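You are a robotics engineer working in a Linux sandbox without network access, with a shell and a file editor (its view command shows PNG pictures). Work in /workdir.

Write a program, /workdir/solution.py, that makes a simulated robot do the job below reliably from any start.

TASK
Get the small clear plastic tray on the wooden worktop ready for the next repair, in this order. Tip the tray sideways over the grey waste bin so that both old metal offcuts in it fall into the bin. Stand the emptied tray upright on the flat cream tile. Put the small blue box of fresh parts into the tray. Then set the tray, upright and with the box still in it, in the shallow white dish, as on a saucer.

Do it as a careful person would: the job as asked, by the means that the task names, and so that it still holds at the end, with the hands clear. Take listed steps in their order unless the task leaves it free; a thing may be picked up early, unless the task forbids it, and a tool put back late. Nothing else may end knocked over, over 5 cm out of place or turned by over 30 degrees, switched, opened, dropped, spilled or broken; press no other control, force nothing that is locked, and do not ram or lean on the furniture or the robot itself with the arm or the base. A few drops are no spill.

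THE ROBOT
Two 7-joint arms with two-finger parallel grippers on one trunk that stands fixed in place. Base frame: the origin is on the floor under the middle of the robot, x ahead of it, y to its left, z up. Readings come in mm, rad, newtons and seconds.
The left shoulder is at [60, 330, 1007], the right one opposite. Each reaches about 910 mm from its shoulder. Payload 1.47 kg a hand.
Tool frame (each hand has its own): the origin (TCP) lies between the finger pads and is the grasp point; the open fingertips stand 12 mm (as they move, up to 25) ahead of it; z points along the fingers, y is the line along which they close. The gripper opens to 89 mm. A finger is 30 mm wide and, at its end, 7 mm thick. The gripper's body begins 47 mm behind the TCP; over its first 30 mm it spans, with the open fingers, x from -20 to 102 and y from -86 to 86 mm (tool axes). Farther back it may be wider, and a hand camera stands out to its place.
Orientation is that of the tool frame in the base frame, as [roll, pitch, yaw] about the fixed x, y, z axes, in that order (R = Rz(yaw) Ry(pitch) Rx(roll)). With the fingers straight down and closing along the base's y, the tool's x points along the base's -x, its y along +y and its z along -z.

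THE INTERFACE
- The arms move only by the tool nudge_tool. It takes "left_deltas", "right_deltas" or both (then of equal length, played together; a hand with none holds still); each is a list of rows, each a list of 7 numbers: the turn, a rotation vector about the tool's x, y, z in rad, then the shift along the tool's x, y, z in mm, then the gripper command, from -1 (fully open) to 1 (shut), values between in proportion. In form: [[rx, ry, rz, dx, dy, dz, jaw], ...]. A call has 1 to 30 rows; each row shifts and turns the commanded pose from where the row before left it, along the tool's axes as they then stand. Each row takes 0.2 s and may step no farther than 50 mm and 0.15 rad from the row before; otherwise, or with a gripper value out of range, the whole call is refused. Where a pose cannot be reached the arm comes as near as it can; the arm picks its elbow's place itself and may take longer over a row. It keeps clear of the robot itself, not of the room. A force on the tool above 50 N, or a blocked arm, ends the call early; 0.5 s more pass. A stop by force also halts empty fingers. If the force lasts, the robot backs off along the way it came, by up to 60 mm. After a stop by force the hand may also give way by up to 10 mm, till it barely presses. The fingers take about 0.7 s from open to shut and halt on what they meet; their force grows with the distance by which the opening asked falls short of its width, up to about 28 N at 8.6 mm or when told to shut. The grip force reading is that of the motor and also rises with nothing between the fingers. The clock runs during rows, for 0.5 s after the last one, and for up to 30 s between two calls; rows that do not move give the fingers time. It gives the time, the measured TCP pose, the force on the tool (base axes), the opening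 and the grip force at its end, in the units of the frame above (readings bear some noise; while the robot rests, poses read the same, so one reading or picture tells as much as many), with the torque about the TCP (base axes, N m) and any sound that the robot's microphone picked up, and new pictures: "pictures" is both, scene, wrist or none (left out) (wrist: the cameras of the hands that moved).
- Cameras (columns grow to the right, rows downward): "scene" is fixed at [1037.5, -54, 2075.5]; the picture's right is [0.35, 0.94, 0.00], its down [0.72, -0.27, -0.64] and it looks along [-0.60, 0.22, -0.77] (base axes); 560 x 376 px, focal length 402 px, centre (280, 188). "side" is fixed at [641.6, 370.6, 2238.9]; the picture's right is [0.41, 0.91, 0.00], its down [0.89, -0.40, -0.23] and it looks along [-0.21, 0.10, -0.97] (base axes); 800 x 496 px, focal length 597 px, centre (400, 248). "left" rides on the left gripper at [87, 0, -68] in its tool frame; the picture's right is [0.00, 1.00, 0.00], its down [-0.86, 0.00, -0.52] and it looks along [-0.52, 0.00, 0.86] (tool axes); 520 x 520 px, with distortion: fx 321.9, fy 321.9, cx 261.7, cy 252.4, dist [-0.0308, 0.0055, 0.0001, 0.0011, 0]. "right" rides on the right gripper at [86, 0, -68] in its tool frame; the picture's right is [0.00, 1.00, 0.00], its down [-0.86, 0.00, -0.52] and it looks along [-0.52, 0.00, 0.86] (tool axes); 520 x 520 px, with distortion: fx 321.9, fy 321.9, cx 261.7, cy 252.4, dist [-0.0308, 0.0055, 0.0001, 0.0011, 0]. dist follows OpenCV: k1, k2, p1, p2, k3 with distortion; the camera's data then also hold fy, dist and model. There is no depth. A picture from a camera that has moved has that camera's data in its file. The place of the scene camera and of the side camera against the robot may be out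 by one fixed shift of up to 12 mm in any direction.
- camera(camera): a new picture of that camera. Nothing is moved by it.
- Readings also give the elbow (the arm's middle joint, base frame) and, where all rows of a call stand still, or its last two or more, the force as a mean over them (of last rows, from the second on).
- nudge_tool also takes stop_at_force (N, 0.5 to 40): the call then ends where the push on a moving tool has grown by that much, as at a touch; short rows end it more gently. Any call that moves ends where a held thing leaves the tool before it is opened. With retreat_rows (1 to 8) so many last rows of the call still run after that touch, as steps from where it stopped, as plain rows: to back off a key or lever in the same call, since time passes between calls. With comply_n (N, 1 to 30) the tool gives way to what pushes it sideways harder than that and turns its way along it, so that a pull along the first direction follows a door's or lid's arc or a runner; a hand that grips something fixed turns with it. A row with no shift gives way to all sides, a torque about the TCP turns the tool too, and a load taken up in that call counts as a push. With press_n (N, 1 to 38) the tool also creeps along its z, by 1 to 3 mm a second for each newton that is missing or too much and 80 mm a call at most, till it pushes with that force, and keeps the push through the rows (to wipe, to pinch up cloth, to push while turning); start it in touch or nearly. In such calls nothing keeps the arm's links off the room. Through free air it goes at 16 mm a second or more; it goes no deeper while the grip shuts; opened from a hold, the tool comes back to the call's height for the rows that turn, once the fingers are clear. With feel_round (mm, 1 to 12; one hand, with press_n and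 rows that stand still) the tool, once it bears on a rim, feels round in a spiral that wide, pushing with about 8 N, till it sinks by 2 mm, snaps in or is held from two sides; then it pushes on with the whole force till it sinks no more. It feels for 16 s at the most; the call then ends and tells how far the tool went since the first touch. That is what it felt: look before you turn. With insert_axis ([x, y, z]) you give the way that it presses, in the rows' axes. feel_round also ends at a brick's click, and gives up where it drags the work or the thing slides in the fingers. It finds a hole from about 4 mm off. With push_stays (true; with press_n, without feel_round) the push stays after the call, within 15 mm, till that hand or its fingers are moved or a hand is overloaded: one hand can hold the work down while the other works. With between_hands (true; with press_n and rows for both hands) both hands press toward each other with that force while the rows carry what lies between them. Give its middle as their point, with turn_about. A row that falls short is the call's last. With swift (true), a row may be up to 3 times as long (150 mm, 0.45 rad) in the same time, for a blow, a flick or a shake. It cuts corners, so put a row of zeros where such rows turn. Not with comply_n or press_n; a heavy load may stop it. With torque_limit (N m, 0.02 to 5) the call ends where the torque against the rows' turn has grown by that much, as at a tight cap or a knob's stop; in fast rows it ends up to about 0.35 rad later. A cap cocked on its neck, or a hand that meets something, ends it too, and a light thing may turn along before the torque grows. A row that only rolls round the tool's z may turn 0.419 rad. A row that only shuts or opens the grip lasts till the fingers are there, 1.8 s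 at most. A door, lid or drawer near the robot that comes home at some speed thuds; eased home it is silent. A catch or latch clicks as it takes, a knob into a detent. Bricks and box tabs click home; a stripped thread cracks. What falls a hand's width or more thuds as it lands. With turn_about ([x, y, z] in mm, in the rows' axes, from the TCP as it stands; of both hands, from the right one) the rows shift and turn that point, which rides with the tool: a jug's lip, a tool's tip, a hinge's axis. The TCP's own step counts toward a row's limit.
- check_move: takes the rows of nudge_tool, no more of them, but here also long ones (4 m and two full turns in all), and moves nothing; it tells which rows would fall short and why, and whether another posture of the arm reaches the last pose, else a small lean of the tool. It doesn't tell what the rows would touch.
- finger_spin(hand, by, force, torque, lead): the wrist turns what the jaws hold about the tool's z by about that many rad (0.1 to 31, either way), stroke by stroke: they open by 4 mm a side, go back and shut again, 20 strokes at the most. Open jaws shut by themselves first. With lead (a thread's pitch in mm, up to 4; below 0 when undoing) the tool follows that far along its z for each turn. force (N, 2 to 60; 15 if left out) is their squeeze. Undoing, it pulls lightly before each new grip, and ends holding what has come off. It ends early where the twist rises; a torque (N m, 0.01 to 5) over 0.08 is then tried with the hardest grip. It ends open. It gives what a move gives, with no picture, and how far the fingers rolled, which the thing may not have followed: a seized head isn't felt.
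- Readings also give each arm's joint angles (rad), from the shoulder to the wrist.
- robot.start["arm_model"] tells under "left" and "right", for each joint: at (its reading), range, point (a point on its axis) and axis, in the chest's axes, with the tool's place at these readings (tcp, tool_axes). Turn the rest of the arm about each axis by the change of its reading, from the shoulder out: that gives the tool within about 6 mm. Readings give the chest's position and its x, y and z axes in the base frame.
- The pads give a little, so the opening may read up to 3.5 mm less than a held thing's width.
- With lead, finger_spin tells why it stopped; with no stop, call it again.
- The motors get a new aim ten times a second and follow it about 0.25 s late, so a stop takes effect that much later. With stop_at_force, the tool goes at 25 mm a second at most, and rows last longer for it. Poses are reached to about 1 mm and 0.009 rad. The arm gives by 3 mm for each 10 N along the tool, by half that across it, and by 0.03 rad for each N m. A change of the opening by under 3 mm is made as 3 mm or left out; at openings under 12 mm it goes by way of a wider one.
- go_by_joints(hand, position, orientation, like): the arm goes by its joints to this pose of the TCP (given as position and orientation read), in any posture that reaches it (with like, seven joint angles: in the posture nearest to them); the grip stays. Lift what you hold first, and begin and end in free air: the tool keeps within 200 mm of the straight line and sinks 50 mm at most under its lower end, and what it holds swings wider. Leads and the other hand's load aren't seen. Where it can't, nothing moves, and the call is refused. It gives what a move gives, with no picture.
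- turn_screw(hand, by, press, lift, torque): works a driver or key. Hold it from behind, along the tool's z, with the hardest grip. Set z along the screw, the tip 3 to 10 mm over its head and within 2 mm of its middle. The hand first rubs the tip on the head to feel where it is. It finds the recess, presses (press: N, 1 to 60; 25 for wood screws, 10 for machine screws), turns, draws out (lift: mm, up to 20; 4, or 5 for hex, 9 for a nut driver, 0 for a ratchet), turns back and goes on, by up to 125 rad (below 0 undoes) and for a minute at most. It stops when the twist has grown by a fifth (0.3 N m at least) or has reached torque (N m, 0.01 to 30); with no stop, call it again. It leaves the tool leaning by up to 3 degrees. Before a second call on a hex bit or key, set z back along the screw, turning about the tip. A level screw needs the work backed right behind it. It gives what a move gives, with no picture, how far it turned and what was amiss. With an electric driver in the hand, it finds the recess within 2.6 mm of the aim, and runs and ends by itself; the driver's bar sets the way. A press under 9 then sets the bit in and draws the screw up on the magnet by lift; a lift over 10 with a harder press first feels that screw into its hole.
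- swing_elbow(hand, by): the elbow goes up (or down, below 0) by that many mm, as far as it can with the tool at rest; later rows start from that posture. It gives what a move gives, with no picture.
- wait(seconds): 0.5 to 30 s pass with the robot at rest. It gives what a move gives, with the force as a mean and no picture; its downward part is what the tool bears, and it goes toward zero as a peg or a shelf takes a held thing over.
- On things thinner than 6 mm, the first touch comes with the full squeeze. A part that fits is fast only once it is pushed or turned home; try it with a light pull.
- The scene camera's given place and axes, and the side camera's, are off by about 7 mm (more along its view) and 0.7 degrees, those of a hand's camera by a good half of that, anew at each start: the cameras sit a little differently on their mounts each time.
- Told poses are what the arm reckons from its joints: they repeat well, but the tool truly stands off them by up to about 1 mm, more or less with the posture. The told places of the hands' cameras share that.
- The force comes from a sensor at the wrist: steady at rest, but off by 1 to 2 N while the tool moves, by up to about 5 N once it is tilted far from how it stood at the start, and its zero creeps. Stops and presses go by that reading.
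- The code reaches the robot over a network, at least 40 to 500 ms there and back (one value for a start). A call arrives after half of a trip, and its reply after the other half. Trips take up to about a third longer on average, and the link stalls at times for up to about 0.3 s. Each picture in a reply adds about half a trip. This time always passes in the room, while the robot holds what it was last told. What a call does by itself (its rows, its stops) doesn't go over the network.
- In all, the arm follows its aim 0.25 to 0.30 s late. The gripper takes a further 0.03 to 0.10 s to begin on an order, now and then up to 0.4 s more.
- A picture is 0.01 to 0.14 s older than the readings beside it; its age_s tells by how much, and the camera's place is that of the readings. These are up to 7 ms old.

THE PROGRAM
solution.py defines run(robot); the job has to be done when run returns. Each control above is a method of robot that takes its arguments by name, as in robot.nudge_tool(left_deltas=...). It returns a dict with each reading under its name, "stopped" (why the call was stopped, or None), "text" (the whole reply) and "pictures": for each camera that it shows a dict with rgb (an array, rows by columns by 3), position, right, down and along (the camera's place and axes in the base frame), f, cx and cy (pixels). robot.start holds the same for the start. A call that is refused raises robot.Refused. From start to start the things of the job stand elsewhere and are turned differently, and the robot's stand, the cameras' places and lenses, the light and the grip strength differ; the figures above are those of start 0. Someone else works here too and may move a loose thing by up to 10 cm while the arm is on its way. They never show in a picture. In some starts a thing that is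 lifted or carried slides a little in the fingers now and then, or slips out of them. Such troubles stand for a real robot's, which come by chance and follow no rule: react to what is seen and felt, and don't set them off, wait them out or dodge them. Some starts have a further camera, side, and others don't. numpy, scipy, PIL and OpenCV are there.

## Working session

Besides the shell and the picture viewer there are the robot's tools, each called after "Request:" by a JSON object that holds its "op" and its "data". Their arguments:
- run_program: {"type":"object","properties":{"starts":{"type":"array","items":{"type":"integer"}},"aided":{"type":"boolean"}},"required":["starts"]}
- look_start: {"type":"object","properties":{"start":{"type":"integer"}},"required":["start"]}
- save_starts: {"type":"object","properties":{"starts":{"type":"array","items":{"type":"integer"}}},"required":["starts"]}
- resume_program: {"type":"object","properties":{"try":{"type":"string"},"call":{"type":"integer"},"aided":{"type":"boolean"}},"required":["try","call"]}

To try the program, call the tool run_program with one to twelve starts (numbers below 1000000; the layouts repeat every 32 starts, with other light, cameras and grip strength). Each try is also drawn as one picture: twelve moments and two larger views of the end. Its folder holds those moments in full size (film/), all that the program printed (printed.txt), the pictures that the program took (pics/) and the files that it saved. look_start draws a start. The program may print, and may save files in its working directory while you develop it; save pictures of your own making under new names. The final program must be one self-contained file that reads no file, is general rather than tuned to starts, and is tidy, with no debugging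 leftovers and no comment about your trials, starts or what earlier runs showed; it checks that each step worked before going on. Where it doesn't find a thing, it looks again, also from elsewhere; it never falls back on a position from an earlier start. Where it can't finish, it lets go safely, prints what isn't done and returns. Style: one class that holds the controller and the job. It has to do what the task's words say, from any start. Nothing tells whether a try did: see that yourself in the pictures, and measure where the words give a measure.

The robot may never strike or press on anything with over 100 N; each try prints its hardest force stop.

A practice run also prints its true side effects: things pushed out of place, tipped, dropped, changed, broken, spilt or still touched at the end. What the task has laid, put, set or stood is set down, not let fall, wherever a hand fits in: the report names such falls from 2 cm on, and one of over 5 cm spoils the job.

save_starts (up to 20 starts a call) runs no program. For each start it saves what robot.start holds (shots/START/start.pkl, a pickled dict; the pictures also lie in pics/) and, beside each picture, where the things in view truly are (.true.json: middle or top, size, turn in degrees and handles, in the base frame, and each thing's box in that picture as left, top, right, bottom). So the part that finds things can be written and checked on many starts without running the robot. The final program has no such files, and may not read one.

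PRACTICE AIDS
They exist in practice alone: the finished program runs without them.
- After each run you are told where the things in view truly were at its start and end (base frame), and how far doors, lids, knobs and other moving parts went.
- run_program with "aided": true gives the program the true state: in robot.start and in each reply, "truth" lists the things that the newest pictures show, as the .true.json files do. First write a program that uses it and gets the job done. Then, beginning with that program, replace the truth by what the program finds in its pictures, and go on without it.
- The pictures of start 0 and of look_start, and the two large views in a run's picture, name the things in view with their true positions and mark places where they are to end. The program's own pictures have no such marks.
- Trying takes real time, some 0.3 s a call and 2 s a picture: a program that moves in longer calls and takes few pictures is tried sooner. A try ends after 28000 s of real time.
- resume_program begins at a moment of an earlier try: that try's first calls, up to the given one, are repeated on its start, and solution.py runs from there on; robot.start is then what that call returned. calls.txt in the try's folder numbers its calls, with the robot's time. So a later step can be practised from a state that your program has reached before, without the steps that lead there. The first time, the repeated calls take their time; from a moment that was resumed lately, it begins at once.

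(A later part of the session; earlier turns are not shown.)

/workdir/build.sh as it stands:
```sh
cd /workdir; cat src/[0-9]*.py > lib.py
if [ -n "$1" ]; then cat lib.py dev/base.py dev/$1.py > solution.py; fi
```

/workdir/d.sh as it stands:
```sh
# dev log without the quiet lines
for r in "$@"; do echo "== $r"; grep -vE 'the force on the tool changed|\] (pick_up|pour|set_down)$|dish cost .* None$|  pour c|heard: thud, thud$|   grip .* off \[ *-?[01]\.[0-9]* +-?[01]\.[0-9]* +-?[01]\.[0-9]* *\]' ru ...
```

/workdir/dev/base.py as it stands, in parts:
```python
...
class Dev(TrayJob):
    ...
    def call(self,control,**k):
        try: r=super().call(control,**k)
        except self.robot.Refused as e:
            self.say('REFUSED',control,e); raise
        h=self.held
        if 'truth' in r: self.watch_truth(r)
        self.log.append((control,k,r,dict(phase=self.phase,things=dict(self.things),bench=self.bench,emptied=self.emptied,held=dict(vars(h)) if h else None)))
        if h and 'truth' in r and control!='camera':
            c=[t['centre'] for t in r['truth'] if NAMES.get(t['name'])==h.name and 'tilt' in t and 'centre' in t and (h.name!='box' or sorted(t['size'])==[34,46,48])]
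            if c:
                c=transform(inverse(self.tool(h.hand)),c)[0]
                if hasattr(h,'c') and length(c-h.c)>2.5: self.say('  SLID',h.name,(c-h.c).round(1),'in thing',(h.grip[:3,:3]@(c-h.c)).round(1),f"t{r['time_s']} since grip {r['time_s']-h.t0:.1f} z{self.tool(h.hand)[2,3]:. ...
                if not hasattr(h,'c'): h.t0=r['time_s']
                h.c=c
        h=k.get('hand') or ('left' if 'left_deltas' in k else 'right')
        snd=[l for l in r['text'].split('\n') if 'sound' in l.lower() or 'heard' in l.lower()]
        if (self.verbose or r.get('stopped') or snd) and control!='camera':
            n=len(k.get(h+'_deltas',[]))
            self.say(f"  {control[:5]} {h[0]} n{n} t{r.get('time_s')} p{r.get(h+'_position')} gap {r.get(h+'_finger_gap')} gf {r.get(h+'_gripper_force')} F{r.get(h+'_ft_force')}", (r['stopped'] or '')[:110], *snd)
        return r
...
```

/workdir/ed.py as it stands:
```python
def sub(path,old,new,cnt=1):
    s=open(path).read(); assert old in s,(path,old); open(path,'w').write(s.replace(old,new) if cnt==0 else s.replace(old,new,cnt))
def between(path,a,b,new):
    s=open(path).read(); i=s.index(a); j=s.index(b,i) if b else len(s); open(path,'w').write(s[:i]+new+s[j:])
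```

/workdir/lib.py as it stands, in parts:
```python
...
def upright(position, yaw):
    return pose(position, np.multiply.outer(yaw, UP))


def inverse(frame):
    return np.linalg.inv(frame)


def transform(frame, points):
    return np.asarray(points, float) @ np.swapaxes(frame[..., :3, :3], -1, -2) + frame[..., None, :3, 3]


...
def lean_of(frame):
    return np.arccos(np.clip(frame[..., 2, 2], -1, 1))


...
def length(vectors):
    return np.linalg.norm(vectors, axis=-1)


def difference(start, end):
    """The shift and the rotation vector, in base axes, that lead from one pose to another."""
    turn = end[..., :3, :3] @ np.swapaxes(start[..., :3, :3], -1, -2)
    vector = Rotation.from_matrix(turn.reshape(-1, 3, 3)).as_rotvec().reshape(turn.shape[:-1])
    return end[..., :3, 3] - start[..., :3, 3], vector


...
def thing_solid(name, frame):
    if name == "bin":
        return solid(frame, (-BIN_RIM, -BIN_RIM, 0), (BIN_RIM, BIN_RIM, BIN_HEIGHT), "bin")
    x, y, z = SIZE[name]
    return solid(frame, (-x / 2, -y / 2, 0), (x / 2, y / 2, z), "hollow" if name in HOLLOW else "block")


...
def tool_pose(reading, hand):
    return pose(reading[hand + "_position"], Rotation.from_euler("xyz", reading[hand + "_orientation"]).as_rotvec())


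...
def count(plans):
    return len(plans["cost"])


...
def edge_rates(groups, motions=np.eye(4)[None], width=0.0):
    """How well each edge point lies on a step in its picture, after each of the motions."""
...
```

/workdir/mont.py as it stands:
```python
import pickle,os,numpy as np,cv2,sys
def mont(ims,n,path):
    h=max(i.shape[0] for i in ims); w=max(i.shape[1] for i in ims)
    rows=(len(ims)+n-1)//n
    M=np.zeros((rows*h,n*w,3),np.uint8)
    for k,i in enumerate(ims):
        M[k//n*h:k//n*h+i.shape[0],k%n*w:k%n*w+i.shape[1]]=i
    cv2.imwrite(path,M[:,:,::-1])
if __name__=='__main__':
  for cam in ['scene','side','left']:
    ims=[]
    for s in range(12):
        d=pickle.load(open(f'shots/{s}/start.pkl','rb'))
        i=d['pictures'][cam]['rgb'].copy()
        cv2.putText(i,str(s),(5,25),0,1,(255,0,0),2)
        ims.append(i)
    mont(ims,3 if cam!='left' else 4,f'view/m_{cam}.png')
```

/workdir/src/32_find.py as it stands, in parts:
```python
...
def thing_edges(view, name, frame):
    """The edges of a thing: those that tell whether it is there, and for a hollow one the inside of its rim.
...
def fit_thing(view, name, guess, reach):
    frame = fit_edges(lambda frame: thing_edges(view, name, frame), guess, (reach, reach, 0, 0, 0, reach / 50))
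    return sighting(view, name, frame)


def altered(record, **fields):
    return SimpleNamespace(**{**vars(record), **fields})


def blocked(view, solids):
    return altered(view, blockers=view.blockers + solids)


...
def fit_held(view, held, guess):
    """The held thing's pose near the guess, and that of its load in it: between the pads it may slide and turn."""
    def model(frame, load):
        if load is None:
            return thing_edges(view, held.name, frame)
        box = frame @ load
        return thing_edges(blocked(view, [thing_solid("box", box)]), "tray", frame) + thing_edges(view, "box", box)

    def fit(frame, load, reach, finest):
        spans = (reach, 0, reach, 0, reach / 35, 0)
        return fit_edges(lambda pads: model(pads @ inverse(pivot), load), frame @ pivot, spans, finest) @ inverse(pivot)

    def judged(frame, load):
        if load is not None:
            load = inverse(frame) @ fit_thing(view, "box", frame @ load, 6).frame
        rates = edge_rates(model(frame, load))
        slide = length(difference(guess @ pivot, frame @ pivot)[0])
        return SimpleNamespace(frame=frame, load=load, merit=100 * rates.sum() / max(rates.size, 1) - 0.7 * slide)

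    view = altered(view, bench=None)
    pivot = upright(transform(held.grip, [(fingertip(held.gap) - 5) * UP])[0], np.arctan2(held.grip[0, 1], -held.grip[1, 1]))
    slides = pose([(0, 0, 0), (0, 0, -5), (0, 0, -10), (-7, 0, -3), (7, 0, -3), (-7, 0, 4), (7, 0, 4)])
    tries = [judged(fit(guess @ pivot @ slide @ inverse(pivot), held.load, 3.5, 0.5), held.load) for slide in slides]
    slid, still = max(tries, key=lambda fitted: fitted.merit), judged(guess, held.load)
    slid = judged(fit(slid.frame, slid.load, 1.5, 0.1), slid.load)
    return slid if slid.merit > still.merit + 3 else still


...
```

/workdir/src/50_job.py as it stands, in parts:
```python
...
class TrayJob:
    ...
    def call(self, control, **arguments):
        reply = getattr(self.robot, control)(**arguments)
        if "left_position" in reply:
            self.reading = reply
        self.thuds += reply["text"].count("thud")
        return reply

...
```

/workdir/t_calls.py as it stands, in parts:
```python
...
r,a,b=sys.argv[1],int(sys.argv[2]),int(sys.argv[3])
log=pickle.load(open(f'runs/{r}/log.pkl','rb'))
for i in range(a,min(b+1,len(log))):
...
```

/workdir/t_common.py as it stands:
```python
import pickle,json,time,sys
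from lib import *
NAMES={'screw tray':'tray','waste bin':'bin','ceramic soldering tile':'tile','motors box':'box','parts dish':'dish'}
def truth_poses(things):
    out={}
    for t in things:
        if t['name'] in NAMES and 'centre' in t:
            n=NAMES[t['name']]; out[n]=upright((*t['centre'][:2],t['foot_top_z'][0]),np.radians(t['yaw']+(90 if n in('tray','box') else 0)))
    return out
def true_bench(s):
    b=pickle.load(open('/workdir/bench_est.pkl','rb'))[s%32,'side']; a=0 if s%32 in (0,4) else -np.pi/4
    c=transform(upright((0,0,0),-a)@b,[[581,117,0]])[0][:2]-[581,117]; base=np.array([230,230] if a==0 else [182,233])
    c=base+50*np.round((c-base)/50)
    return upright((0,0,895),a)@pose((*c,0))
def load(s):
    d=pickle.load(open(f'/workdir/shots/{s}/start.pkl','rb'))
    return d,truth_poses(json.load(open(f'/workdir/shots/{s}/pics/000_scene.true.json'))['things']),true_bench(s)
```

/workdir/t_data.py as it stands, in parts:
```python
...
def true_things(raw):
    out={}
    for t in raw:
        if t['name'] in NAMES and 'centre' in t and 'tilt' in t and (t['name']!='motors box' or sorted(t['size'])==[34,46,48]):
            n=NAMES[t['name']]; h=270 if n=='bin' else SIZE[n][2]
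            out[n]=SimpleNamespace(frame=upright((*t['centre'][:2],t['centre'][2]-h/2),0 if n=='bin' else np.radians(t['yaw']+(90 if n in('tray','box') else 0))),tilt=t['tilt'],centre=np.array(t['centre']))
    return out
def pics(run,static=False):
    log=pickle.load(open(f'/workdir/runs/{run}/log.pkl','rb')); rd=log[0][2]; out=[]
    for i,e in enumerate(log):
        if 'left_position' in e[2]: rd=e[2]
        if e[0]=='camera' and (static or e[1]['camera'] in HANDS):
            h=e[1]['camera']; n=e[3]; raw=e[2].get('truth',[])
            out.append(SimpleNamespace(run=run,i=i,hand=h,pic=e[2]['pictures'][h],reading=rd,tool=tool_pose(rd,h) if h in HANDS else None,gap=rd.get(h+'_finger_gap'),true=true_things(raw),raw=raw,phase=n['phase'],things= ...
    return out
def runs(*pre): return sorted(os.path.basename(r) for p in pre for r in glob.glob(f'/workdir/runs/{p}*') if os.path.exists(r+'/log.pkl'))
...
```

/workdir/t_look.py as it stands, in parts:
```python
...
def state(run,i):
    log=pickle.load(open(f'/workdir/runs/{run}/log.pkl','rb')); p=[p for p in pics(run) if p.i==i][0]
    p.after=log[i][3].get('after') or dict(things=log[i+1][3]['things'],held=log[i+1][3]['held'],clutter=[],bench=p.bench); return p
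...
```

Request:
{"op": "run_program", "data": {"starts": [15,20,21,22,23,24,26,27,28,29], "aided": true}}

```text
start 15: the program ran to its end; ended at 243 s after 143 calls; force stops 0; side effects: none; picture: runs/015_start15/film.png
truly, at the start (base frame, mm): screw tray middle [620.0, -101.0, 904.0], turned 97.0 degrees; waste bin middle [518.0, 67.0, 1030.0], turned 43.0 degrees; metal offcut middle [605.0, -103.0, 900.0], turned 97.0 degrees; ceramic soldering tile middle [712.0, -183.0, 901.0], turned 49.0 degrees; motors box middle [672.0, 166.0, 912.0], turned -89.0 degrees; screw tray top [620.0, -101.0, 899.0], turned 97.0 degrees; parts dish middle [833.0, -124.0, 903.0], turned 143.0 degrees
truly, at the end (base frame, mm): screw tray middle [836.0, -128.0, 908.0], turned 53.0 degrees; waste bin middle [518.0, 67.0, 1030.0], turned 43.0 degrees; ceramic soldering tile middle [712.0, -183.0, 901.0], turned 49.0 degrees; motors box middle [846.0, -138.0, 920.0], turned -39.0 degrees; screw tray top [836.0, -128.0, 903.0], turned 53.0 degrees; parts dish middle [833.0, -124.0, 903.0], turned 143.0 degrees
truly, parts that move: cameras drawer slides from 0 (shut) to 130 (open) mm: 0 at the start, 0 to 0 on the way, 0 at the end; motors drawer slides from 0 (shut) to 130 (open) mm: 0 at the start, 0 to 0 on the way, 0 at the end; boards drawer slides from 0 (shut) to 130 (open) mm: 0 at the start, 0 to 0 on the way, 0 at the end; shields drawer slides from 0 (shut) to 130 (open) mm: 0 at the start, 0 to 0 on the way, 0 at the end; kitchen scale tare button slides from 0 (shut) to 2 (open) mm: -0 at the start, -0 to -0 on the way, -0 at the end; picks drawer slides from 0 (shut) to 130 (open) mm: 0 at the start, 0 to 0 on the way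, 0 at the end; tested drawer slides from 0 (shut) to 130 (open) mm: 0 at the start, 0 to 0 on the way, 0 at the end; grey cupboard drawer slides from 0 (shut) to 475 (open) mm: 0 at the start, 0 to 0 on the way, 0 at the end
The job is done.

start 20: the program ran to its end; ended at 178 s after 94 calls; force stops 0; side effects: none; picture: runs/015_start20/film.png
truly, at the start (base frame, mm): screw tray middle [625.0, -232.0, 904.0], turned 144.0 degrees; waste bin middle [550.0, 62.0, 1030.0], turned 75.0 degrees; metal offcut middle [616.0, -244.0, 900.0], turned 144.0 degrees; ceramic soldering tile middle [699.0, -155.0, 901.0], turned 124.0 degrees; motors box middle [844.0, -37.0, 912.0], turned 160.0 degrees; screw tray top [625.0, -232.0, 899.0], turned 144.0 degrees; parts dish middle [875.0, -134.0, 903.0], turned 48.0 degrees; cable box middle [831.0, 173.0, 1337.0], turned -42.0 degrees
truly, at the end (base frame, mm): screw tray middle [872.0, -134.0, 908.0], turned 137.0 degrees; waste bin middle [550.0, 62.0, 1030.0], turned 75.0 degrees; ceramic soldering tile middle [699.0, -155.0, 901.0], turned 124.0 degrees; motors box middle [878.0, -125.0, 920.0], turned 138.0 degrees; screw tray top [872.0, -134.0, 903.0], turned 137.0 degrees; parts dish middle [875.0, -134.0, 903.0], turned 48.0 degrees; cable box middle [831.0, 173.0, 1337.0], turned -42.0 degrees
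truly, parts that move: cameras drawer slides from 0 (shut) to 130 (open) mm: 0 at the start, 0 to 0 on the way, 0 at the end; motors drawer slides from 0 (shut) to 130 (open) mm: 0 at the start, 0 to 0 on the way, 0 at the end; shields drawer slides from 0 (shut) to 130 (open) mm: 0 at the start, 0 to 0 on the way, 0 at the end; boards drawer slides from 0 (shut) to 130 (open) mm: 0 at the start, 0 to 0 on the way, 0 at the end; grey cupboard drawer slides from 0 (shut) to 475 (open) mm: 0 at the start, 0 to 0 on the way, 0 at the end; picks drawer slides from 0 (shut) to 130 (open) mm: 0 at the start, 0 to 0 on the way, 0 at the end; kitchen scale tare button slides from 0 (shut) to 2 (open) mm: -0 at the start, -0 to -0 on the way, -0 at the end
The job is done.

start 21: the program ran to its end; ended at 809 s after 442 calls; force stops 0; side effects: parts dish was pushed out of place; screw tray was dropped, not set down; picture: runs/015_start21/film.png
truly, at the start (base frame, mm): screw tray middle [605.0, -51.0, 904.0], turned -106.0 degrees; waste bin middle [515.0, 122.0, 1030.0], turned 45.0 degrees; ceramic soldering tile middle [678.0, -194.0, 901.0], turned 8.0 degrees; motors box middle [774.0, 2.0, 912.0], turned 141.0 degrees; screw tray top [605.0, -51.0, 899.0], turned -106.0 degrees; parts dish middle [808.0, -115.0, 903.0], turned 132.0 degrees
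truly, at the end (base frame, mm): screw tray middle [567.0, 131.0, 910.0], turned -168.0 degrees; waste bin middle [517.0, 118.0, 1032.0], turned 44.0 degrees; ceramic soldering tile middle [678.0, -194.0, 901.0], turned 8.0 degrees; motors box middle [774.0, 2.0, 912.0], turned 141.0 degrees; screw tray top [567.0, 131.0, 905.0], turned -168.0 degrees; parts dish middle [683.0, -84.0, 903.0], turned 170.0 degrees; cameras drawer middle [928.0, -246.0, 1072.0], slid to 0.0 (shut 0.0, open 130.0); motors drawer middle [928.0, -246.0, 997.0], slid to 0.0 (shut 0.0, open 130.0)
truly, parts that move: cameras drawer slides from 0 (shut) to 130 (open) mm: 0 at the start, 0 to 0 on the way, 0 at the end; motors drawer slides from 0 (shut) to 130 (open) mm: 0 at the start, 0 to 0 on the way, 0 at the end; boards drawer slides from 0 (shut) to 130 (open) mm: 0 at the start, 0 to 0 on the way, 0 at the end; shields drawer slides from 0 (shut) to 130 (open) mm: 0 at the start, 0 to 0 on the way, 0 at the end; picks drawer slides from 0 (shut) to 130 (open) mm: 0 at the start, 0 to 0 on the way, 0 at the end; tested drawer slides from 0 (shut) to 130 (open) mm: 0 at the start, 0 to 0 on the way, 0 at the end; kitchen scale tare button slides from 0 (shut) to 2 (open) mm: -0 at the start, -0 to -0 on the way, -0 at the end; ports drawer slides from 0 (shut) to 130 (open) mm: 0 at the start, 0 to 0 on the way, 0 at the end
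Stopped: not found: tray
Not done: tip the offcuts into the bin; stand the tray on the tile; put the box into the tray; set the tray in the dish

start 22: the program ran to its end; ended at 163 s after 98 calls; force stops 0; side effects: none; picture: runs/015_start22/film.png
truly, at the start (base frame, mm): screw tray middle [628.0, -184.0, 904.0], turned -108.0 degrees; waste bin middle [559.0, 160.0, 1030.0], turned -132.0 degrees; ceramic soldering tile middle [742.0, -259.0, 901.0], turned -15.0 degrees; motors box middle [800.0, 86.0, 912.0], turned -122.0 degrees; screw tray top [628.0, -184.0, 899.0], turned -108.0 degrees; parts dish middle [738.0, -9.0, 903.0], turned 164.0 degrees
truly, at the end (base frame, mm): screw tray middle [747.0, -6.0, 908.0], turned -108.0 degrees; waste bin middle [559.0, 160.0, 1030.0], turned -132.0 degrees; ceramic soldering tile middle [742.0, -259.0, 901.0], turned -15.0 degrees; motors box middle [754.0, -8.0, 920.0], turned 163.0 degrees; screw tray top [747.0, -6.0, 903.0], turned -108.0 degrees; parts dish middle [738.0, -9.0, 903.0], turned 164.0 degrees
truly, parts that move: cameras drawer slides from 0 (shut) to 130 (open) mm: 0 at the start, 0 to 0 on the way, 0 at the end; motors drawer slides from 0 (shut) to 130 (open) mm: 0 at the start, 0 to 0 on the way, 0 at the end; shields drawer slides from 0 (shut) to 130 (open) mm: 0 at the start, 0 to 0 on the way, 0 at the end; grey cupboard drawer slides from 0 (shut) to 475 (open) mm: 0 at the start, 0 to 0 on the way, 0 at the end; kitchen scale tare button slides from 0 (shut) to 2 (open) mm: -0 at the start, -0 to -0 on the way, -0 at the end; boards drawer slides from 0 (shut) to 130 (open) mm: 0 at the start, 0 to 0 on the way, 0 at the end; picks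 drawer slides from 0 (shut) to 130 (open) mm: 0 at the start, 0 to 0 on the way, 0 at the end; tested drawer slides from 0 (shut) to 130 (open) mm: 0 at the start, 0 to 0 on the way, 0 at the end
The job is done.

start 23: the program ran to its end; ended at 163 s after 98 calls; force stops 0; side effects: none; picture: runs/015_start23/film.png
truly, at the start (base frame, mm): screw tray middle [654.0, -100.0, 904.0], turned 133.0 degrees; waste bin middle [526.0, 116.0, 1030.0], turned 122.0 degrees; metal offcut middle [643.0, -110.0, 900.0], turned 133.0 degrees; ceramic soldering tile middle [753.0, -182.0, 901.0], turned 27.0 degrees; motors box middle [777.0, 56.0, 912.0], turned -105.0 degrees; screw tray top [654.0, -100.0, 899.0], turned 133.0 degrees; parts dish middle [870.0, -93.0, 903.0], turned 143.0 degrees
truly, at the end (base frame, mm): screw tray middle [874.0, -96.0, 908.0], turned -128.0 degrees; waste bin middle [526.0, 116.0, 1030.0], turned 122.0 degrees; ceramic soldering tile middle [753.0, -182.0, 901.0], turned 27.0 degrees; motors box middle [884.0, -105.0, 920.0], turned -37.0 degrees; screw tray top [874.0, -96.0, 903.0], turned -128.0 degrees; parts dish middle [870.0, -93.0, 903.0], turned 143.0 degrees
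truly, parts that move: cameras drawer slides from 0 (shut) to 130 (open) mm: 0 at the start, 0 to 0 on the way, 0 at the end; kitchen scale tare button slides from 0 (shut) to 2 (open) mm: -0 at the start, -0 to -0 on the way, -0 at the end; motors drawer slides from 0 (shut) to 130 (open) mm: 0 at the start, 0 to 0 on the way, 0 at the end; shields drawer slides from 0 (shut) to 130 (open) mm: 0 at the start, 0 to 0 on the way, 0 at the end; grey cupboard drawer slides from 0 (shut) to 475 (open) mm: 0 at the start, 0 to 0 on the way, 0 at the end; boards drawer slides from 0 (shut) to 130 (open) mm: 0 at the start, 0 to 0 on the way, 0 at the end; picks drawer slides from 0 (shut) to 130 (open) mm: 0 at the start, 0 to 0 on the way, 0 at the end; tested drawer slides from 0 (shut) to 130 (open) mm: 0 at the start, 0 to 0 on the way, 0 at the end
The job is done.

start 24: the program ran to its end; ended at 165 s after 99 calls; force stops 0; side effects: none; picture: runs/015_start24/film.png
truly, at the start (base frame, mm): screw tray middle [627.0, -112.0, 904.0], turned -55.0 degrees; waste bin middle [597.0, 167.0, 1030.0], turned 136.0 degrees; ceramic soldering tile middle [734.0, -187.0, 901.0], turned -122.0 degrees; motors box middle [773.0, -49.0, 912.0], turned -68.0 degrees; screw tray top [627.0, -112.0, 899.0], turned -55.0 degrees; parts dish middle [880.0, -108.0, 903.0], turned 17.0 degrees
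truly, at the end (base frame, mm): screw tray middle [878.0, -107.0, 908.0], turned -74.0 degrees; waste bin middle [597.0, 167.0, 1030.0], turned 137.0 degrees; ceramic soldering tile middle [734.0, -187.0, 901.0], turned -122.0 degrees; motors box middle [887.0, -103.0, 920.0], turned -74.0 degrees; screw tray top [878.0, -107.0, 903.0], turned -74.0 degrees; parts dish middle [880.0, -108.0, 903.0], turned 17.0 degrees
truly, parts that move: cameras drawer slides from 0 (shut) to 130 (open) mm: 0 at the start, 0 to 0 on the way, 0 at the end; motors drawer slides from 0 (shut) to 130 (open) mm: 0 at the start, 0 to 0 on the way, 0 at the end; kitchen scale tare button slides from 0 (shut) to 2 (open) mm: -0 at the start, -0 to -0 on the way, -0 at the end; grey cupboard drawer slides from 0 (shut) to 475 (open) mm: 0 at the start, 0 to 0 on the way, 0 at the end; shields drawer slides from 0 (shut) to 130 (open) mm: 0 at the start, 0 to 0 on the way, 0 at the end; picks drawer slides from 0 (shut) to 130 (open) mm: 0 at the start, 0 to 0 on the way, 0 at the end; boards drawer slides from 0 (shut) to 130 (open) mm: 0 at the start, 0 to 0 on the way, 0 at the end; tested drawer slides from 0 (shut) to 130 (open) mm: 0 at the start, 0 to 0 on the way, 0 at the end
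The job is done.

start 26: the program ran to its end; ended at 160 s after 101 calls; force stops 0; side effects: none; picture: runs/015_start26/film.png
truly, at the start (base frame, mm): screw tray middle [639.0, -180.0, 904.0], turned -146.0 degrees; waste bin middle [506.0, 67.0, 1030.0], turned 45.0 degrees; ceramic soldering tile middle [734.0, -259.0, 901.0], turned 80.0 degrees; motors box middle [699.0, 1.0, 912.0], turned -66.0 degrees; screw tray top [639.0, -180.0, 899.0], turned -146.0 degrees; parts dish middle [810.0, -138.0, 903.0], turned 45.0 degrees
truly, at the end (base frame, mm): screw tray middle [807.0, -140.0, 908.0], turned -44.0 degrees; waste bin middle [506.0, 67.0, 1030.0], turned 45.0 degrees; ceramic soldering tile middle [734.0, -259.0, 901.0], turned 80.0 degrees; motors box middle [812.0, -135.0, 920.0], turned -135.0 degrees; screw tray top [807.0, -140.0, 903.0], turned -44.0 degrees; parts dish middle [810.0, -138.0, 903.0], turned 45.0 degrees
truly, parts that move: cameras drawer slides from 0 (shut) to 130 (open) mm: 0 at the start, 0 to 0 on the way, 0 at the end; kitchen scale tare button slides from 0 (shut) to 2 (open) mm: -0 at the start, -0 to -0 on the way, -0 at the end; motors drawer slides from 0 (shut) to 130 (open) mm: 0 at the start, 0 to 0 on the way, 0 at the end; shields drawer slides from 0 (shut) to 130 (open) mm: 0 at the start, 0 to 0 on the way, 0 at the end; grey cupboard drawer slides from 0 (shut) to 475 (open) mm: 0 at the start, 0 to 0 on the way, 0 at the end; boards drawer slides from 0 (shut) to 130 (open) mm: 0 at the start, 0 to 0 on the way, 0 at the end; picks drawer slides from 0 (shut) to 130 (open) mm: 0 at the start, 0 to 0 on the way, 0 at the end; tested drawer slides from 0 (shut)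 to 130 (open) mm: 0 at the start, 0 to 0 on the way, 0 at the end
The job is done.

start 27: the program ran to its end; ended at 411 s after 241 calls; force stops 0; side effects: none; picture: runs/015_start27/film.png
truly, at the start (base frame, mm): screw tray middle [678.0, -78.0, 904.0], turned 176.0 degrees; waste bin middle [477.0, 72.0, 1030.0], turned -120.0 degrees; ceramic soldering tile middle [696.0, -249.0, 901.0], turned -41.0 degrees; motors box middle [810.0, -55.0, 912.0], turned -46.0 degrees; screw tray top [678.0, -78.0, 899.0], turned 176.0 degrees; parts dish middle [746.0, 11.0, 903.0], turned -46.0 degrees
truly, at the end (base frame, mm): screw tray middle [749.0, 18.0, 908.0], turned 44.0 degrees; waste bin middle [477.0, 72.0, 1030.0], turned -120.0 degrees; ceramic soldering tile middle [696.0, -249.0, 901.0], turned -41.0 degrees; motors box middle [738.0, 30.0, 920.0], turned -46.0 degrees; screw tray top [749.0, 18.0, 903.0], turned 44.0 degrees; parts dish middle [746.0, 11.0, 903.0], turned -46.0 degrees
truly, parts that move: cameras drawer slides from 0 (shut) to 130 (open) mm: 0 at the start, 0 to 0 on the way, 0 at the end; motors drawer slides from 0 (shut) to 130 (open) mm: 0 at the start, 0 to 0 on the way, 0 at the end; kitchen scale tare button slides from 0 (shut) to 2 (open) mm: -0 at the start, -0 to -0 on the way, -0 at the end; shields drawer slides from 0 (shut) to 130 (open) mm: 0 at the start, 0 to 0 on the way, 0 at the end; boards drawer slides from 0 (shut) to 130 (open) mm: 0 at the start, 0 to 0 on the way, 0 at the end; grey cupboard drawer slides from 0 (shut) to 475 (open) mm: 0 at the start, 0 to 0 on the way, 0 at the end; picks drawer slides from 0 (shut) to 130 (open) mm: 0 at the start, 0 to 0 on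 the way, 0 at the end; tested drawer slides from 0 (shut) to 130 (open) mm: 0 at the start, 0 to 0 on the way, 0 at the end
The job is done.

start 28: the program ran to its end; ended at 232 s after 113 calls; force stops 0; side effects: none; picture: runs/015_start28/film.png
truly, at the start (base frame, mm): screw tray middle [651.0, -28.0, 904.0], turned -101.0 degrees; waste bin middle [590.0, 188.0, 1030.0], turned 51.0 degrees; metal offcut middle [665.0, -31.0, 900.0], turned -101.0 degrees; metal offcut middle [636.0, -25.0, 900.0], turned -101.0 degrees; ceramic soldering tile middle [767.0, -177.0, 901.0], turned 14.0 degrees; motors box middle [803.0, 40.0, 912.0], turned 54.0 degrees; screw tray top [651.0, -28.0, 899.0], turned -101.0 degrees; parts dish middle [841.0, -71.0, 903.0], turned -49.0 degrees
truly, at the end (base frame, mm): screw tray middle [846.0, -76.0, 908.0], turned -140.0 degrees; waste bin middle [590.0, 188.0, 1030.0], turned 51.0 degrees; ceramic soldering tile middle [767.0, -177.0, 901.0], turned 14.0 degrees; motors box middle [851.0, -81.0, 920.0], turned 41.0 degrees; screw tray top [846.0, -76.0, 903.0], turned -140.0 degrees; parts dish middle [841.0, -71.0, 903.0], turned -49.0 degrees
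truly, parts that move: cameras drawer slides from 0 (shut) to 130 (open) mm: 0 at the start, 0 to 0 on the way, 0 at the end; motors drawer slides from 0 (shut) to 130 (open) mm: 0 at the start, 0 to 0 on the way, 0 at the end; shields drawer slides from 0 (shut) to 130 (open) mm: 0 at the start, 0 to 0 on the way, 0 at the end; kitchen scale tare button slides from 0 (shut) to 2 (open) mm: -0 at the start, -0 to -0 on the way, -0 at the end; grey cupboard drawer slides from 0 (shut) to 475 (open) mm: 0 at the start, 0 to 0 on the way, 0 at the end; picks drawer slides from 0 (shut) to 130 (open) mm: 0 at the start, 0 to 0 on the way, 0 at the end; tested drawer slides from 0 (shut) to 130 (open) mm: 0 at the start, 0 to 0 on the way, 0 at the end; boards drawer slides from 0 (shut) to 130 (open) mm: 0 at the start, 0 to 0 on the way, 0 at the end
The job is done.

start 29: the program ran to its end; ended at 156 s after 99 calls; force stops 0; side effects: none; picture: runs/015_start29/film.png
truly, at the start (base frame, mm): screw tray middle [713.0, -146.0, 904.0], turned -119.0 degrees; waste bin middle [513.0, 8.0, 1030.0], turned 40.0 degrees; ceramic soldering tile middle [696.0, -301.0, 901.0], turned 52.0 degrees; motors box middle [808.0, -52.0, 912.0], turned 140.0 degrees; screw tray top [713.0, -146.0, 899.0], turned -119.0 degrees; parts dish middle [896.0, -122.0, 903.0], turned 45.0 degrees
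truly, at the end (base frame, mm): screw tray middle [893.0, -125.0, 908.0], turned 135.0 degrees; waste bin middle [513.0, 8.0, 1030.0], turned 40.0 degrees; ceramic soldering tile middle [696.0, -301.0, 901.0], turned 52.0 degrees; motors box middle [902.0, -118.0, 920.0], turned 133.0 degrees; screw tray top [893.0, -125.0, 903.0], turned 135.0 degrees; parts dish middle [896.0, -122.0, 903.0], turned 45.0 degrees
truly, parts that move: cameras drawer slides from 0 (shut) to 130 (open) mm: 0 at the start, 0 to 0 on the way, 0 at the end; motors drawer slides from 0 (shut) to 130 (open) mm: 0 at the start, 0 to 0 on the way, 0 at the end; shields drawer slides from 0 (shut) to 130 (open) mm: 0 at the start, 0 to 0 on the way, 0 at the end; boards drawer slides from 0 (shut) to 130 (open) mm: 0 at the start, 0 to 0 on the way, 0 at the end; picks drawer slides from 0 (shut) to 130 (open) mm: 0 at the start, 0 to 0 on the way, 0 at the end; tested drawer slides from 0 (shut) to 130 (open) mm: 0 at the start, 0 to 0 on the way, 0 at the end; kitchen scale tare button slides from 0 (shut) to 2 (open) mm: -0 at the start, -0 to -0 on the way, -0 at the end; grey cupboard drawer slides from 0 (shut) to 475 (open) mm: 0 at the start, 0 to 0 on the way, 0 at the end
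The job is done.
```

```bash
cd /workdir; sh d.sh 015_21 | head -40; sh d.sh 015_27 | head -30; grep -hE 'MOVED|SLID|LOST' runs/015_start{15,20,22,23,24,26,28,29}/dev.txt | cut -c1-130
```

```text
== 015_21
[5] look +dish; ERR dish [-3.5 -5.2 0. ] -0; +tile; +tray; ERR tray [-0.3 -6.8 0. ] -1; +box; ERR box [-0.9 -6.5 0. ] 1
[5] tray->tilerw3l60 | [15] grip tray gap 2.8 off [-2. -0.8 -0.2] 0 bias [0. 0. 0.] 0 depth 12.7
[20] SLID tray [-5.5 -0.7 2.9] in thing [-0.7 -0.2 -6.2] t36.6 since grip 7.7 z1223 n6
[21] look slid tray [-0. 1. 5.6] 2deg depth 5.0
[25] SLID tray [-154.6 -126.5 230.4] in thing [-127.4 109.3 -254.5] t47.5 since grip 18.6 z1261 n18
[25] nudge r n18 t47.5 stopped in row 14 (right hand): the held thing left the tool; the commanded pose is now the measured one heard: thud
[25] LOST tray
[27] NOT EMPTY False 3 1
[32] look +tray; ERR tray [ 238.9 -249.2 -2. ] 29
[32] tray->Nonerw3l40 | [36] look ERR tray [ 239.9 -251.7 -2. ] 28
[38] look ERR tray [ 240.4 -251.7 -2. ] 28
[40] MOVED dish [808.0, -115.0, 895.0] y132 -> [805.0, -105.0, 895.0] y144 pick_up
[42] MOVED dish [805.0, -105.0, 895.0] y144 -> [804.0, -105.0, 958.0] y143 pick_up
[44] look JUMP dish [806.9, -118.7, 895.0] y-49 -> [814.2, -117.6, 895.0] y-37; ERR dish [ 10.2 -12.6 -63. ] -0; ERR tray [ 232.8 -249.5 60.4] 39
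[44] MOVED dish [804.0, -105.0, 958.0] y143 -> [780.0, -142.0, 973.0] y163 set_down
[45] SLID tray [ 25.6 -151.3 42.9] in thing [ 46. 151.5 -17.5] t95.2 since grip 2.7 z1011 n4
[46] look JUMP dish [814.2, -117.6, 895.0] y-37 -> [808.7, -111.0, 895.0] y-22; ERR dish [ 28.7 32. -78. ] -5; ERR tray [ 210.7 -286.9 81.9] 59; slid 
[46] MOVED dish [780.0, -143.0, 973.0] y163 -> [676.0, -62.0, 895.0] y-167 set_down
[47] SLID tray [229.2 -12.7 134.5] in thing [260.7 14.9 51.1] t97.6 since grip 5.1 z970 n6
[47] nudge r n6 t97.6 stopped in row 6 (right hand): the held thing left the tool; the commanded pose is now the measured one
[47] LOST tray
[50] look JUMP dish [808.7, -111.0, 895.0] y-22 -> [675.5, -66.2, 895.0] y13
[50] NOT EMPTY False 3 1
[54] look +tray; ERR tray [ 122.6 -324.5 6. ] -5
[54] tray->tilerw60l50s | [59] look FORGOT tray
[61] NOT EMPTY False 3 1
[74] look +tray; ERR tray [ 122.6 -178.9 -2. ] -90
[74] tray->tilerw60l40s | [82] look FORGOT tray
[84] look +tray; ERR tray [ 96. -318.2 6. ] 86
[84] NOT EMPTY False 3 1
[84] tray->tilerw60l40s | [89] look FORGOT tray
[91] NOT EMPTY False 3 1
[95] look +tray; ERR tray [ 96. -203.3 -2. ] 2
[95] tray->tilerw3l50 | [100] look FORGOT tray
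[102] look +tray; ERR tray [ 105.9 -198.5 -2. ] -89
[102] NOT EMPTY False 3 1
[102] tray->Nonerw3l50 | [111] look ERR tray [ 108.3 -197.1 -2. ] -88
[113] look ERR tray [ 109. -194.2 -2. ] -88
[115] MOVED dish [676.0, -62.0, 895.0] y-167 -> [684.0, -85.0, 895.0] y170 pick_up
== 015_27
[7] look +dish; +tile; +tray; +box; ERR box [ 2.9 -2.4 0. ] 4
[7] tray->tilerw60l30s | [25] SLID tray [ 4. -0.1 5.3] in thing [ 6.1 0.2 -2.6] t56.0 since grip 13.5 z1307 n15
[29] look slid tray [-5.6 -0.1 3.2] 1deg depth 12.2
[35] look slid tray [-2.3 -0. 1.6] 4deg depth 9.3
[42] box->trayrw47l40s | [72] tray->dishrw3l40 | [84] look slid tray [0. 6.3 2. ] 1deg depth 9.2
[85] SLID tray [-44.1 19.2 58.5] in thing [ 19.2 4.4 -73.1] t159.9 since grip 3.5 z1003 n4
[85] LOST tray
[88] look +tray; +box
[88] tray->dishrw3l40 | [101] look slid tray [-0. 7.3 2.6] 1deg depth 10.3
[157] look ERR tray [-4.7 -3.8 -0.5] -0
[170] tray->dishrw3l40 | [180] nudge r n7 t308.5 stopped in row 7 (right hand): the held thing left the tool; the commanded pose is now the measured one
[180] LOST tray
[184] look +tray; +box
[184] tray->tilerw60l10s | [195] MOVED box [682.0, -88.0, 899.0] y49 -> [683.0, -88.0, 962.0] y49 pick_up
[197] look ERR box [ -0.8 0.4 -67. ] 1
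[197] MOVED box [683.0, -88.0, 962.0] y49 -> [684.0, -145.0, 994.0] y49 set_down
[199] look ERR box [ -2.8 58.4 -99. ] 1; slid tray [-0.4 -0. 2.5] 0deg depth 14.5
[199] MOVED box [685.0, -146.0, 994.0] y49 -> [674.0, -161.0, 984.0] y50 set_down
[201] look ERR box [ 8.2 73.4 -89. ] -0
[201] MOVED box [674.0, -161.0, 984.0] y50 -> [683.0, -237.0, 953.0] y50 set_down
[203] look ERR box [ -0.8 149.4 -58. ] -0
[204] MOVED box [682.0, -239.0, 953.0] y50 -> [683.0, -238.0, 930.0] y50 set_down
[205] MOVED box [683.0, -238.0, 930.0] y50 -> [683.0, -238.0, 911.0] y49 set_down
[211] look JUMP box [682.2, -87.6, 895.0] y-40 -> [684.4, -239.4, 911.0] y-41
[211] tray->dishrw3l40 | [228] look slid tray [ 0. 6. -0.3] 0deg depth 12.4
[235] SLID tray [-2. 0.7 4. ] in thing [ 0.6 1.1 -4.4] t400.0 since grip 18.6 z937 n2
[241] END [] 410.3
[21]   SLID tray [-2.  -0.2  1.7] in thing [-0.2  0.5 -2.6] t41.5 since grip 6.2 z1250 n8
[28]   SLID tray [-2.3  0.1  2.6] in thing [ 0.1  1.1 -3.3] t55.8 since grip 20.5 z1255 n18
[32]   SLID tray [-2.2 -0.9  1.2] in thing [-0.9 -0.4 -2.5] t62.8 since grip 27.5 z1057 n7
[103]   SLID box [-1.6  0.   2.3] in thing [ 0.   1.2 -2.5] t184.3 since grip 5.6 z997 n4
[88]   SLID tray [-10.5  -0.7   6.4] in thing [ -2.1   0.7 -12.1] t167.9 since grip 17.8 z938 n2
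[62]   SLID box [ 2.6  0.2 -1.4] in thing [0.2 0.2 3. ] t111.3 since grip 13.8 z950 n14
[64]   SLID box [-2.4  0.5  1.7] in thing [ 0.5  0.2 -3. ] t113.6 since grip 16.1 z953 n2
[26]   SLID tray [-2.   1.7 -0.7] in thing [-1.7 -1.8 -1.3] t51.6 since grip 12.6 z1256 n16
[29]   SLID tray [ 4.2 -2.9 -0.2] in thing [2.1 2.9 3.6] t60.1 since grip 21.1 z1224 n19
[93]   SLID tray [-9.5 -0.5 10.1] in thing [ -0.9   0.4 -13.9] t154.9 since grip 15.0 z940 n2
[39]   SLID tray [-1.3 -0.1  2.7] in thing [ 0.1 -0.1 -3. ] t72.3 since grip 37.1 z937 n2
[44] MOVED box [699.0, 1.0, 895.0] y24 -> [640.0, 0.0, 895.0] y22 pick_up
[95]   SLID tray [-9.2  0.6 10.7] in thing [  0.4   0.6 -14.1] t151.6 since grip 14.2 z941 n2
[98]   SLID tray [-3.3 -0.7  3.2] in thing [-0.7 -0.4 -4.5] t203.3 since grip 3.8 z1003 n4
[91]   SLID tray [-11.6   0.8   4. ] in thing [  2.2   0.9 -12.1] t142.7 since grip 14.7 z936 n2
```

```bash
cd /workdir; export OMP_NUM_THREADS=1 OPENBLAS_NUM_THREADS=1
cat > t_hold.py <<'E'
# t_hold.py RUN a b : held thing per call, truth against the tool
from t_data import *
run=sys.argv[1].replace('_','_start'); log=pickle.load(open(f'runs/{run}/log.pkl','rb')); rd=log[0][2]
for i,e in enumerate(log):
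    if 'left_position' in e[2]: rd=e[2]
    if e[3] and e[3]['held'] and int(sys.argv[2])<=i<=int(sys.argv[3]):
        h=e[3]['held']; t=true_things(e[2].get('truth',[])).get(h['name']); T=tool_pose(rd,h['hand']); F=T@inverse(h['grip'])
        print(i,e[0][:3],len(e[1].get(h['hand']+'_deltas',[])),rd['time_s'],'z',round(T[2,3]),'gap',rd[h['hand']+'_finger_gap'],'gf',rd[h['hand']+'_gripper_force'],t and ('c',transform(inverse(T),[t.centre])[0].round(1).tolist(),'tilt',t.tilt,round(np.degrees(lean_of(F)))))
E
python t_hold.py 015_27 80 86; python t_hold.py 015_27 98 106; python t_hold.py 015_21 15 25; python t_look.py 015_27:82:tray 015_27:84:tray 015_27:99:tray 015_27:101:tray
```

```text
82 cam 0 153.0 z 942 gap 2.8 gf 16.7 ('c', [-17.6, -40.4, 19.3], 'tilt', 0, 0)
83 nud 7 156.4 z 1005 gap 2.8 gf 16.9 ('c', [-17.8, -39.8, 19.2], 'tilt', 0, 0)
84 cam 0 156.4 z 1005 gap 2.8 gf 16.9 ('c', [-17.8, -39.8, 19.2], 'tilt', 0, 0)
85 nud 4 159.9 z 1003 gap 0.0 gf 15.4 ('c', [-61.9, -20.7, 77.7], 'tilt', 0, 0)
98 nud 7 180.7 z 992 gap 2.8 gf 16.8 ('c', [-16.2, -40.3, 18.1], 'tilt', 0, 0)
99 cam 0 180.7 z 992 gap 2.8 gf 16.8 ('c', [-17.4, -41.0, 18.4], 'tilt', 0, 0)
100 nud 3 184.0 z 1004 gap 2.8 gf 17.1 ('c', [-16.8, -40.7, 19.5], 'tilt', 3, 0)
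101 cam 0 184.0 z 1004 gap 2.8 gf 17.1 ('c', [-16.8, -40.7, 19.5], 'tilt', 3, 0)
102 nud 2 186.3 z 1005 gap 2.8 gf 16.8 ('c', [-17.2, -40.4, 19.8], 'tilt', 3, 1)
103 cam 0 186.3 z 1005 gap 2.8 gf 16.8 ('c', [-17.2, -40.4, 19.8], 'tilt', 3, 1)
104 nud 4 189.2 z 978 gap 2.8 gf 17.1 ('c', [-18.0, -40.2, 19.4], 'tilt', 2, 1)
105 cam 0 189.2 z 978 gap 2.8 gf 17.1 ('c', [-18.0, -40.2, 19.4], 'tilt', 2, 1)
106 nud 2 191.4 z 977 gap 2.8 gf 17.2 ('c', [-17.8, -40.3, 19.8], 'tilt', 2, 0)
15 cam 0 26.6 z 926 gap 2.8 gf 24.9 ('c', [-13.7, -41.2, 19.5], 'tilt', 0, 0)
16 nud 7 28.9 z 989 gap 3.1 gf 21.9 ('c', [-15.1, -40.9, 22.1], 'tilt', 1, 0)
17 cam 0 28.9 z 989 gap 3.1 gf 21.9 ('c', [-15.5, -40.6, 21.3], 'tilt', 1, 0)
18 nud 7 34.4 z 1208 gap 2.8 gf 25.2 ('c', [-15.0, -40.7, 21.3], 'tilt', 0, 1)
19 cam 0 34.4 z 1208 gap 2.8 gf 25.2 ('c', [-15.2, -41.6, 21.0], 'tilt', 0, 1)
20 nud 6 36.6 z 1223 gap 2.8 gf 24.7 ('c', [-20.5, -41.4, 24.2], 'tilt', 5, 1)
21 cam 0 36.6 z 1223 gap 2.8 gf 24.7 ('c', [-20.5, -41.4, 24.2], 'tilt', 5, 1)
22 nud 15 40.6 z 1286 gap 2.8 gf 25.5 ('c', [-20.0, -39.9, 24.9], 'tilt', 87, 88)
23 nud 10 43.2 z 1257 gap 2.8 gf 24.7 ('c', [-20.3, -40.2, 24.6], 'tilt', 127, 129)
24 wai 0 44.2 z 1257 gap 2.8 gf 24.5 ('c', [-20.3, -39.9, 24.5], 'tilt', 127, 128)
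25 nud 18 47.5 z 1261 gap 0.0 gf 22.8 ('c', [-174.9, -166.4, 254.8], 'tilt', 7, 33)
```

View /workdir/view/m.png

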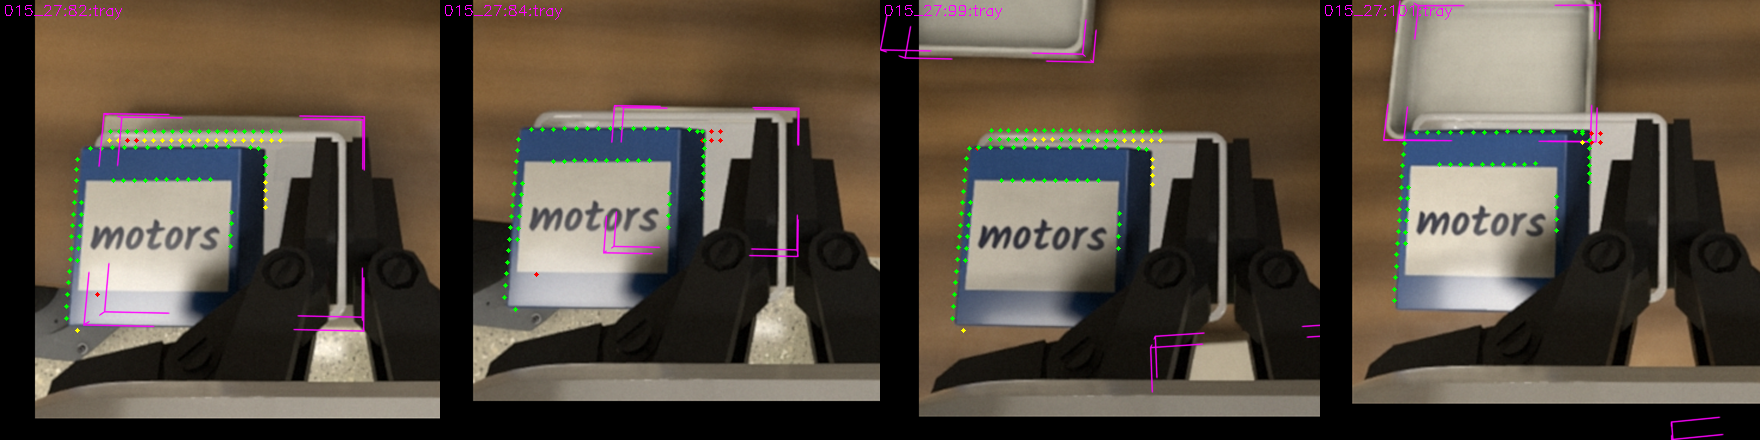

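```bash
cd /workdir; export OMP_NUM_THREADS=1 OPENBLAS_NUM_THREADS=1
python - <<'E'
from ed import *
between('src/32_find.py','''    def judged(frame, load):''','''    pivot = upright(''','''    def judged(frame, load):
        rates = [edge_rates(own, [frame @ inverse(guess)])]
        if load is not None:
            box = fit_thing(view, "box", frame @ load, 6).frame
            rates.append(edge_rates(borne, [box @ inverse(guess @ held.load)]))
            load = inverse(frame) @ box
        slide, rates = length(difference(guess @ pivot, frame @ pivot)[0]), np.hstack(rates)
        return SimpleNamespace(frame=frame, load=load, merit=100 * rates.sum() / max(rates.size, 1) - 0.7 * slide)

    view = altered(view, bench=None)
    own, borne = model(guess, held.load)
''')
f='src/32_find.py'
sub(f,'''            return thing_edges(view, held.name, frame)
        box = frame @ load
        return thing_edges(blocked(view, [thing_solid("box", box)]), "tray", frame) + thing_edges(view, "box", box)''','''            return thing_edges(view, held.name, frame), []
        box = frame @ load
        return thing_edges(blocked(view, [thing_solid("box", box)]), "tray", frame), thing_edges(view, "box", box)''')
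sub(f,"lambda pads: model(pads @ inverse(pivot), load),","lambda pads: sum(model(pads @ inverse(pivot), load), []),")
sub(f,"edge_rates(own, [frame @ inverse(guess)])","edge_rates(own, (frame @ inverse(guess))[None])")
sub(f,"edge_rates(borne, [box @ inverse(guess @ held.load)])","edge_rates(borne, (box @ inverse(guess @ held.load))[None])")
sub('src/50_job.py','reply["text"].count("thud")','(reply.get("heard") or "").count("thud")')
E
sh build.sh real
cat > t_slides.py <<'E'
from t_data import *
for r in runs(*sys.argv[1:]):
    log=pickle.load(open(f'runs/{r}/log.pkl','rb')); rd=log[0][2]; out=[]; cur=None
    for i,e in enumerate(log):
        if 'left_position' in e[2]: rd=e[2]
        h=e[3] and e[3]['held']
        if not h: cur=None; continue
        t=true_things(e[2].get('truth',[])).get(h['name']); T=tool_pose(rd,h['hand']); gap=rd[h['hand']+'_finger_gap']
        if cur is None: cur=dict(t=rd['time_s'],c=None,d=0,p=T[:3,3]); out.append('|'+h['name'][0]+('+' if h['load'] is not None else '')+('p' if h['width']<6 else ''))
        cur['d']+=length(T[:3,3]-cur['p']); cur['p']=T[:3,3]
        if gap>h['gap']+3: continue
        if gap<max(h['gap']-20,.7): out.append(f"LOST@{rd['time_s']-cur['t']:.0f}s,{cur['d']:.0f}mm,z{T[2,3]-895:.0f}"); continue
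        if not t: continue
        c=transform(inverse(T),[t.centre])[0]
        if cur['c'] is not None and length(c-cur['c'])>3.6: out.append(f"{length(c-cur['c']):.0f}@{rd['time_s']-cur['t']:.0f}s,{cur['d']:.0f}mm,z{T[2,3]-895:.0f}")
        cur['c']=c
    if any('@' in o for o in out): print(r[1:].replace('start',''),*out[:14])
print(len(runs(*sys.argv[1:])),'runs')
E
python t_slides.py 012 013 014 015
```

```text
12_2 |tp LOST@3s,131mm,z221 LOST@9s,512mm,z342 LOST@9s,512mm,z342 LOST@9s,512mm,z342 |t 7@15s,570mm,z351 7@25s,648mm,z335 |b |t+p
12_5 |t 5@34s,1018mm,z86 |b |t+
12_6 |dp |t 8@23s,560mm,z341 LOST@29s,958mm,z241
13_12 |tp 6@13s,563mm,z398 6@23s,766mm,z347 7@31s,1265mm,z179 7@33s,1362mm,z94 |b 4@3s,104mm,z180 |t+p
13_13 |t 5@28s,1093mm,z119 |b |t+
13_6 |dp |t |b |t+ 5@4s,162mm,z75
14_18 |t 8@12s,548mm,z346 |b |t+p
15_21 |tp 6@10s,461mm,z328 LOST@21s,745mm,z366 |tp 63@2s,62mm,z101 159@5s,109mm,z116 LOST@7s,243mm,z75 |tp LOST@2s,42mm,z78
15_24 |t 4@15s,559mm,z361 5@24s,664mm,z329 |b |t+
15_27 |t 7@17s,562mm,z412 |b |t+p LOST@7s,189mm,z108 |t+p |t+p LOST@3s,58mm,z91 |t |t+p
15_28 |t |b |t+p 5@8s,135mm,z108
32 runs
```

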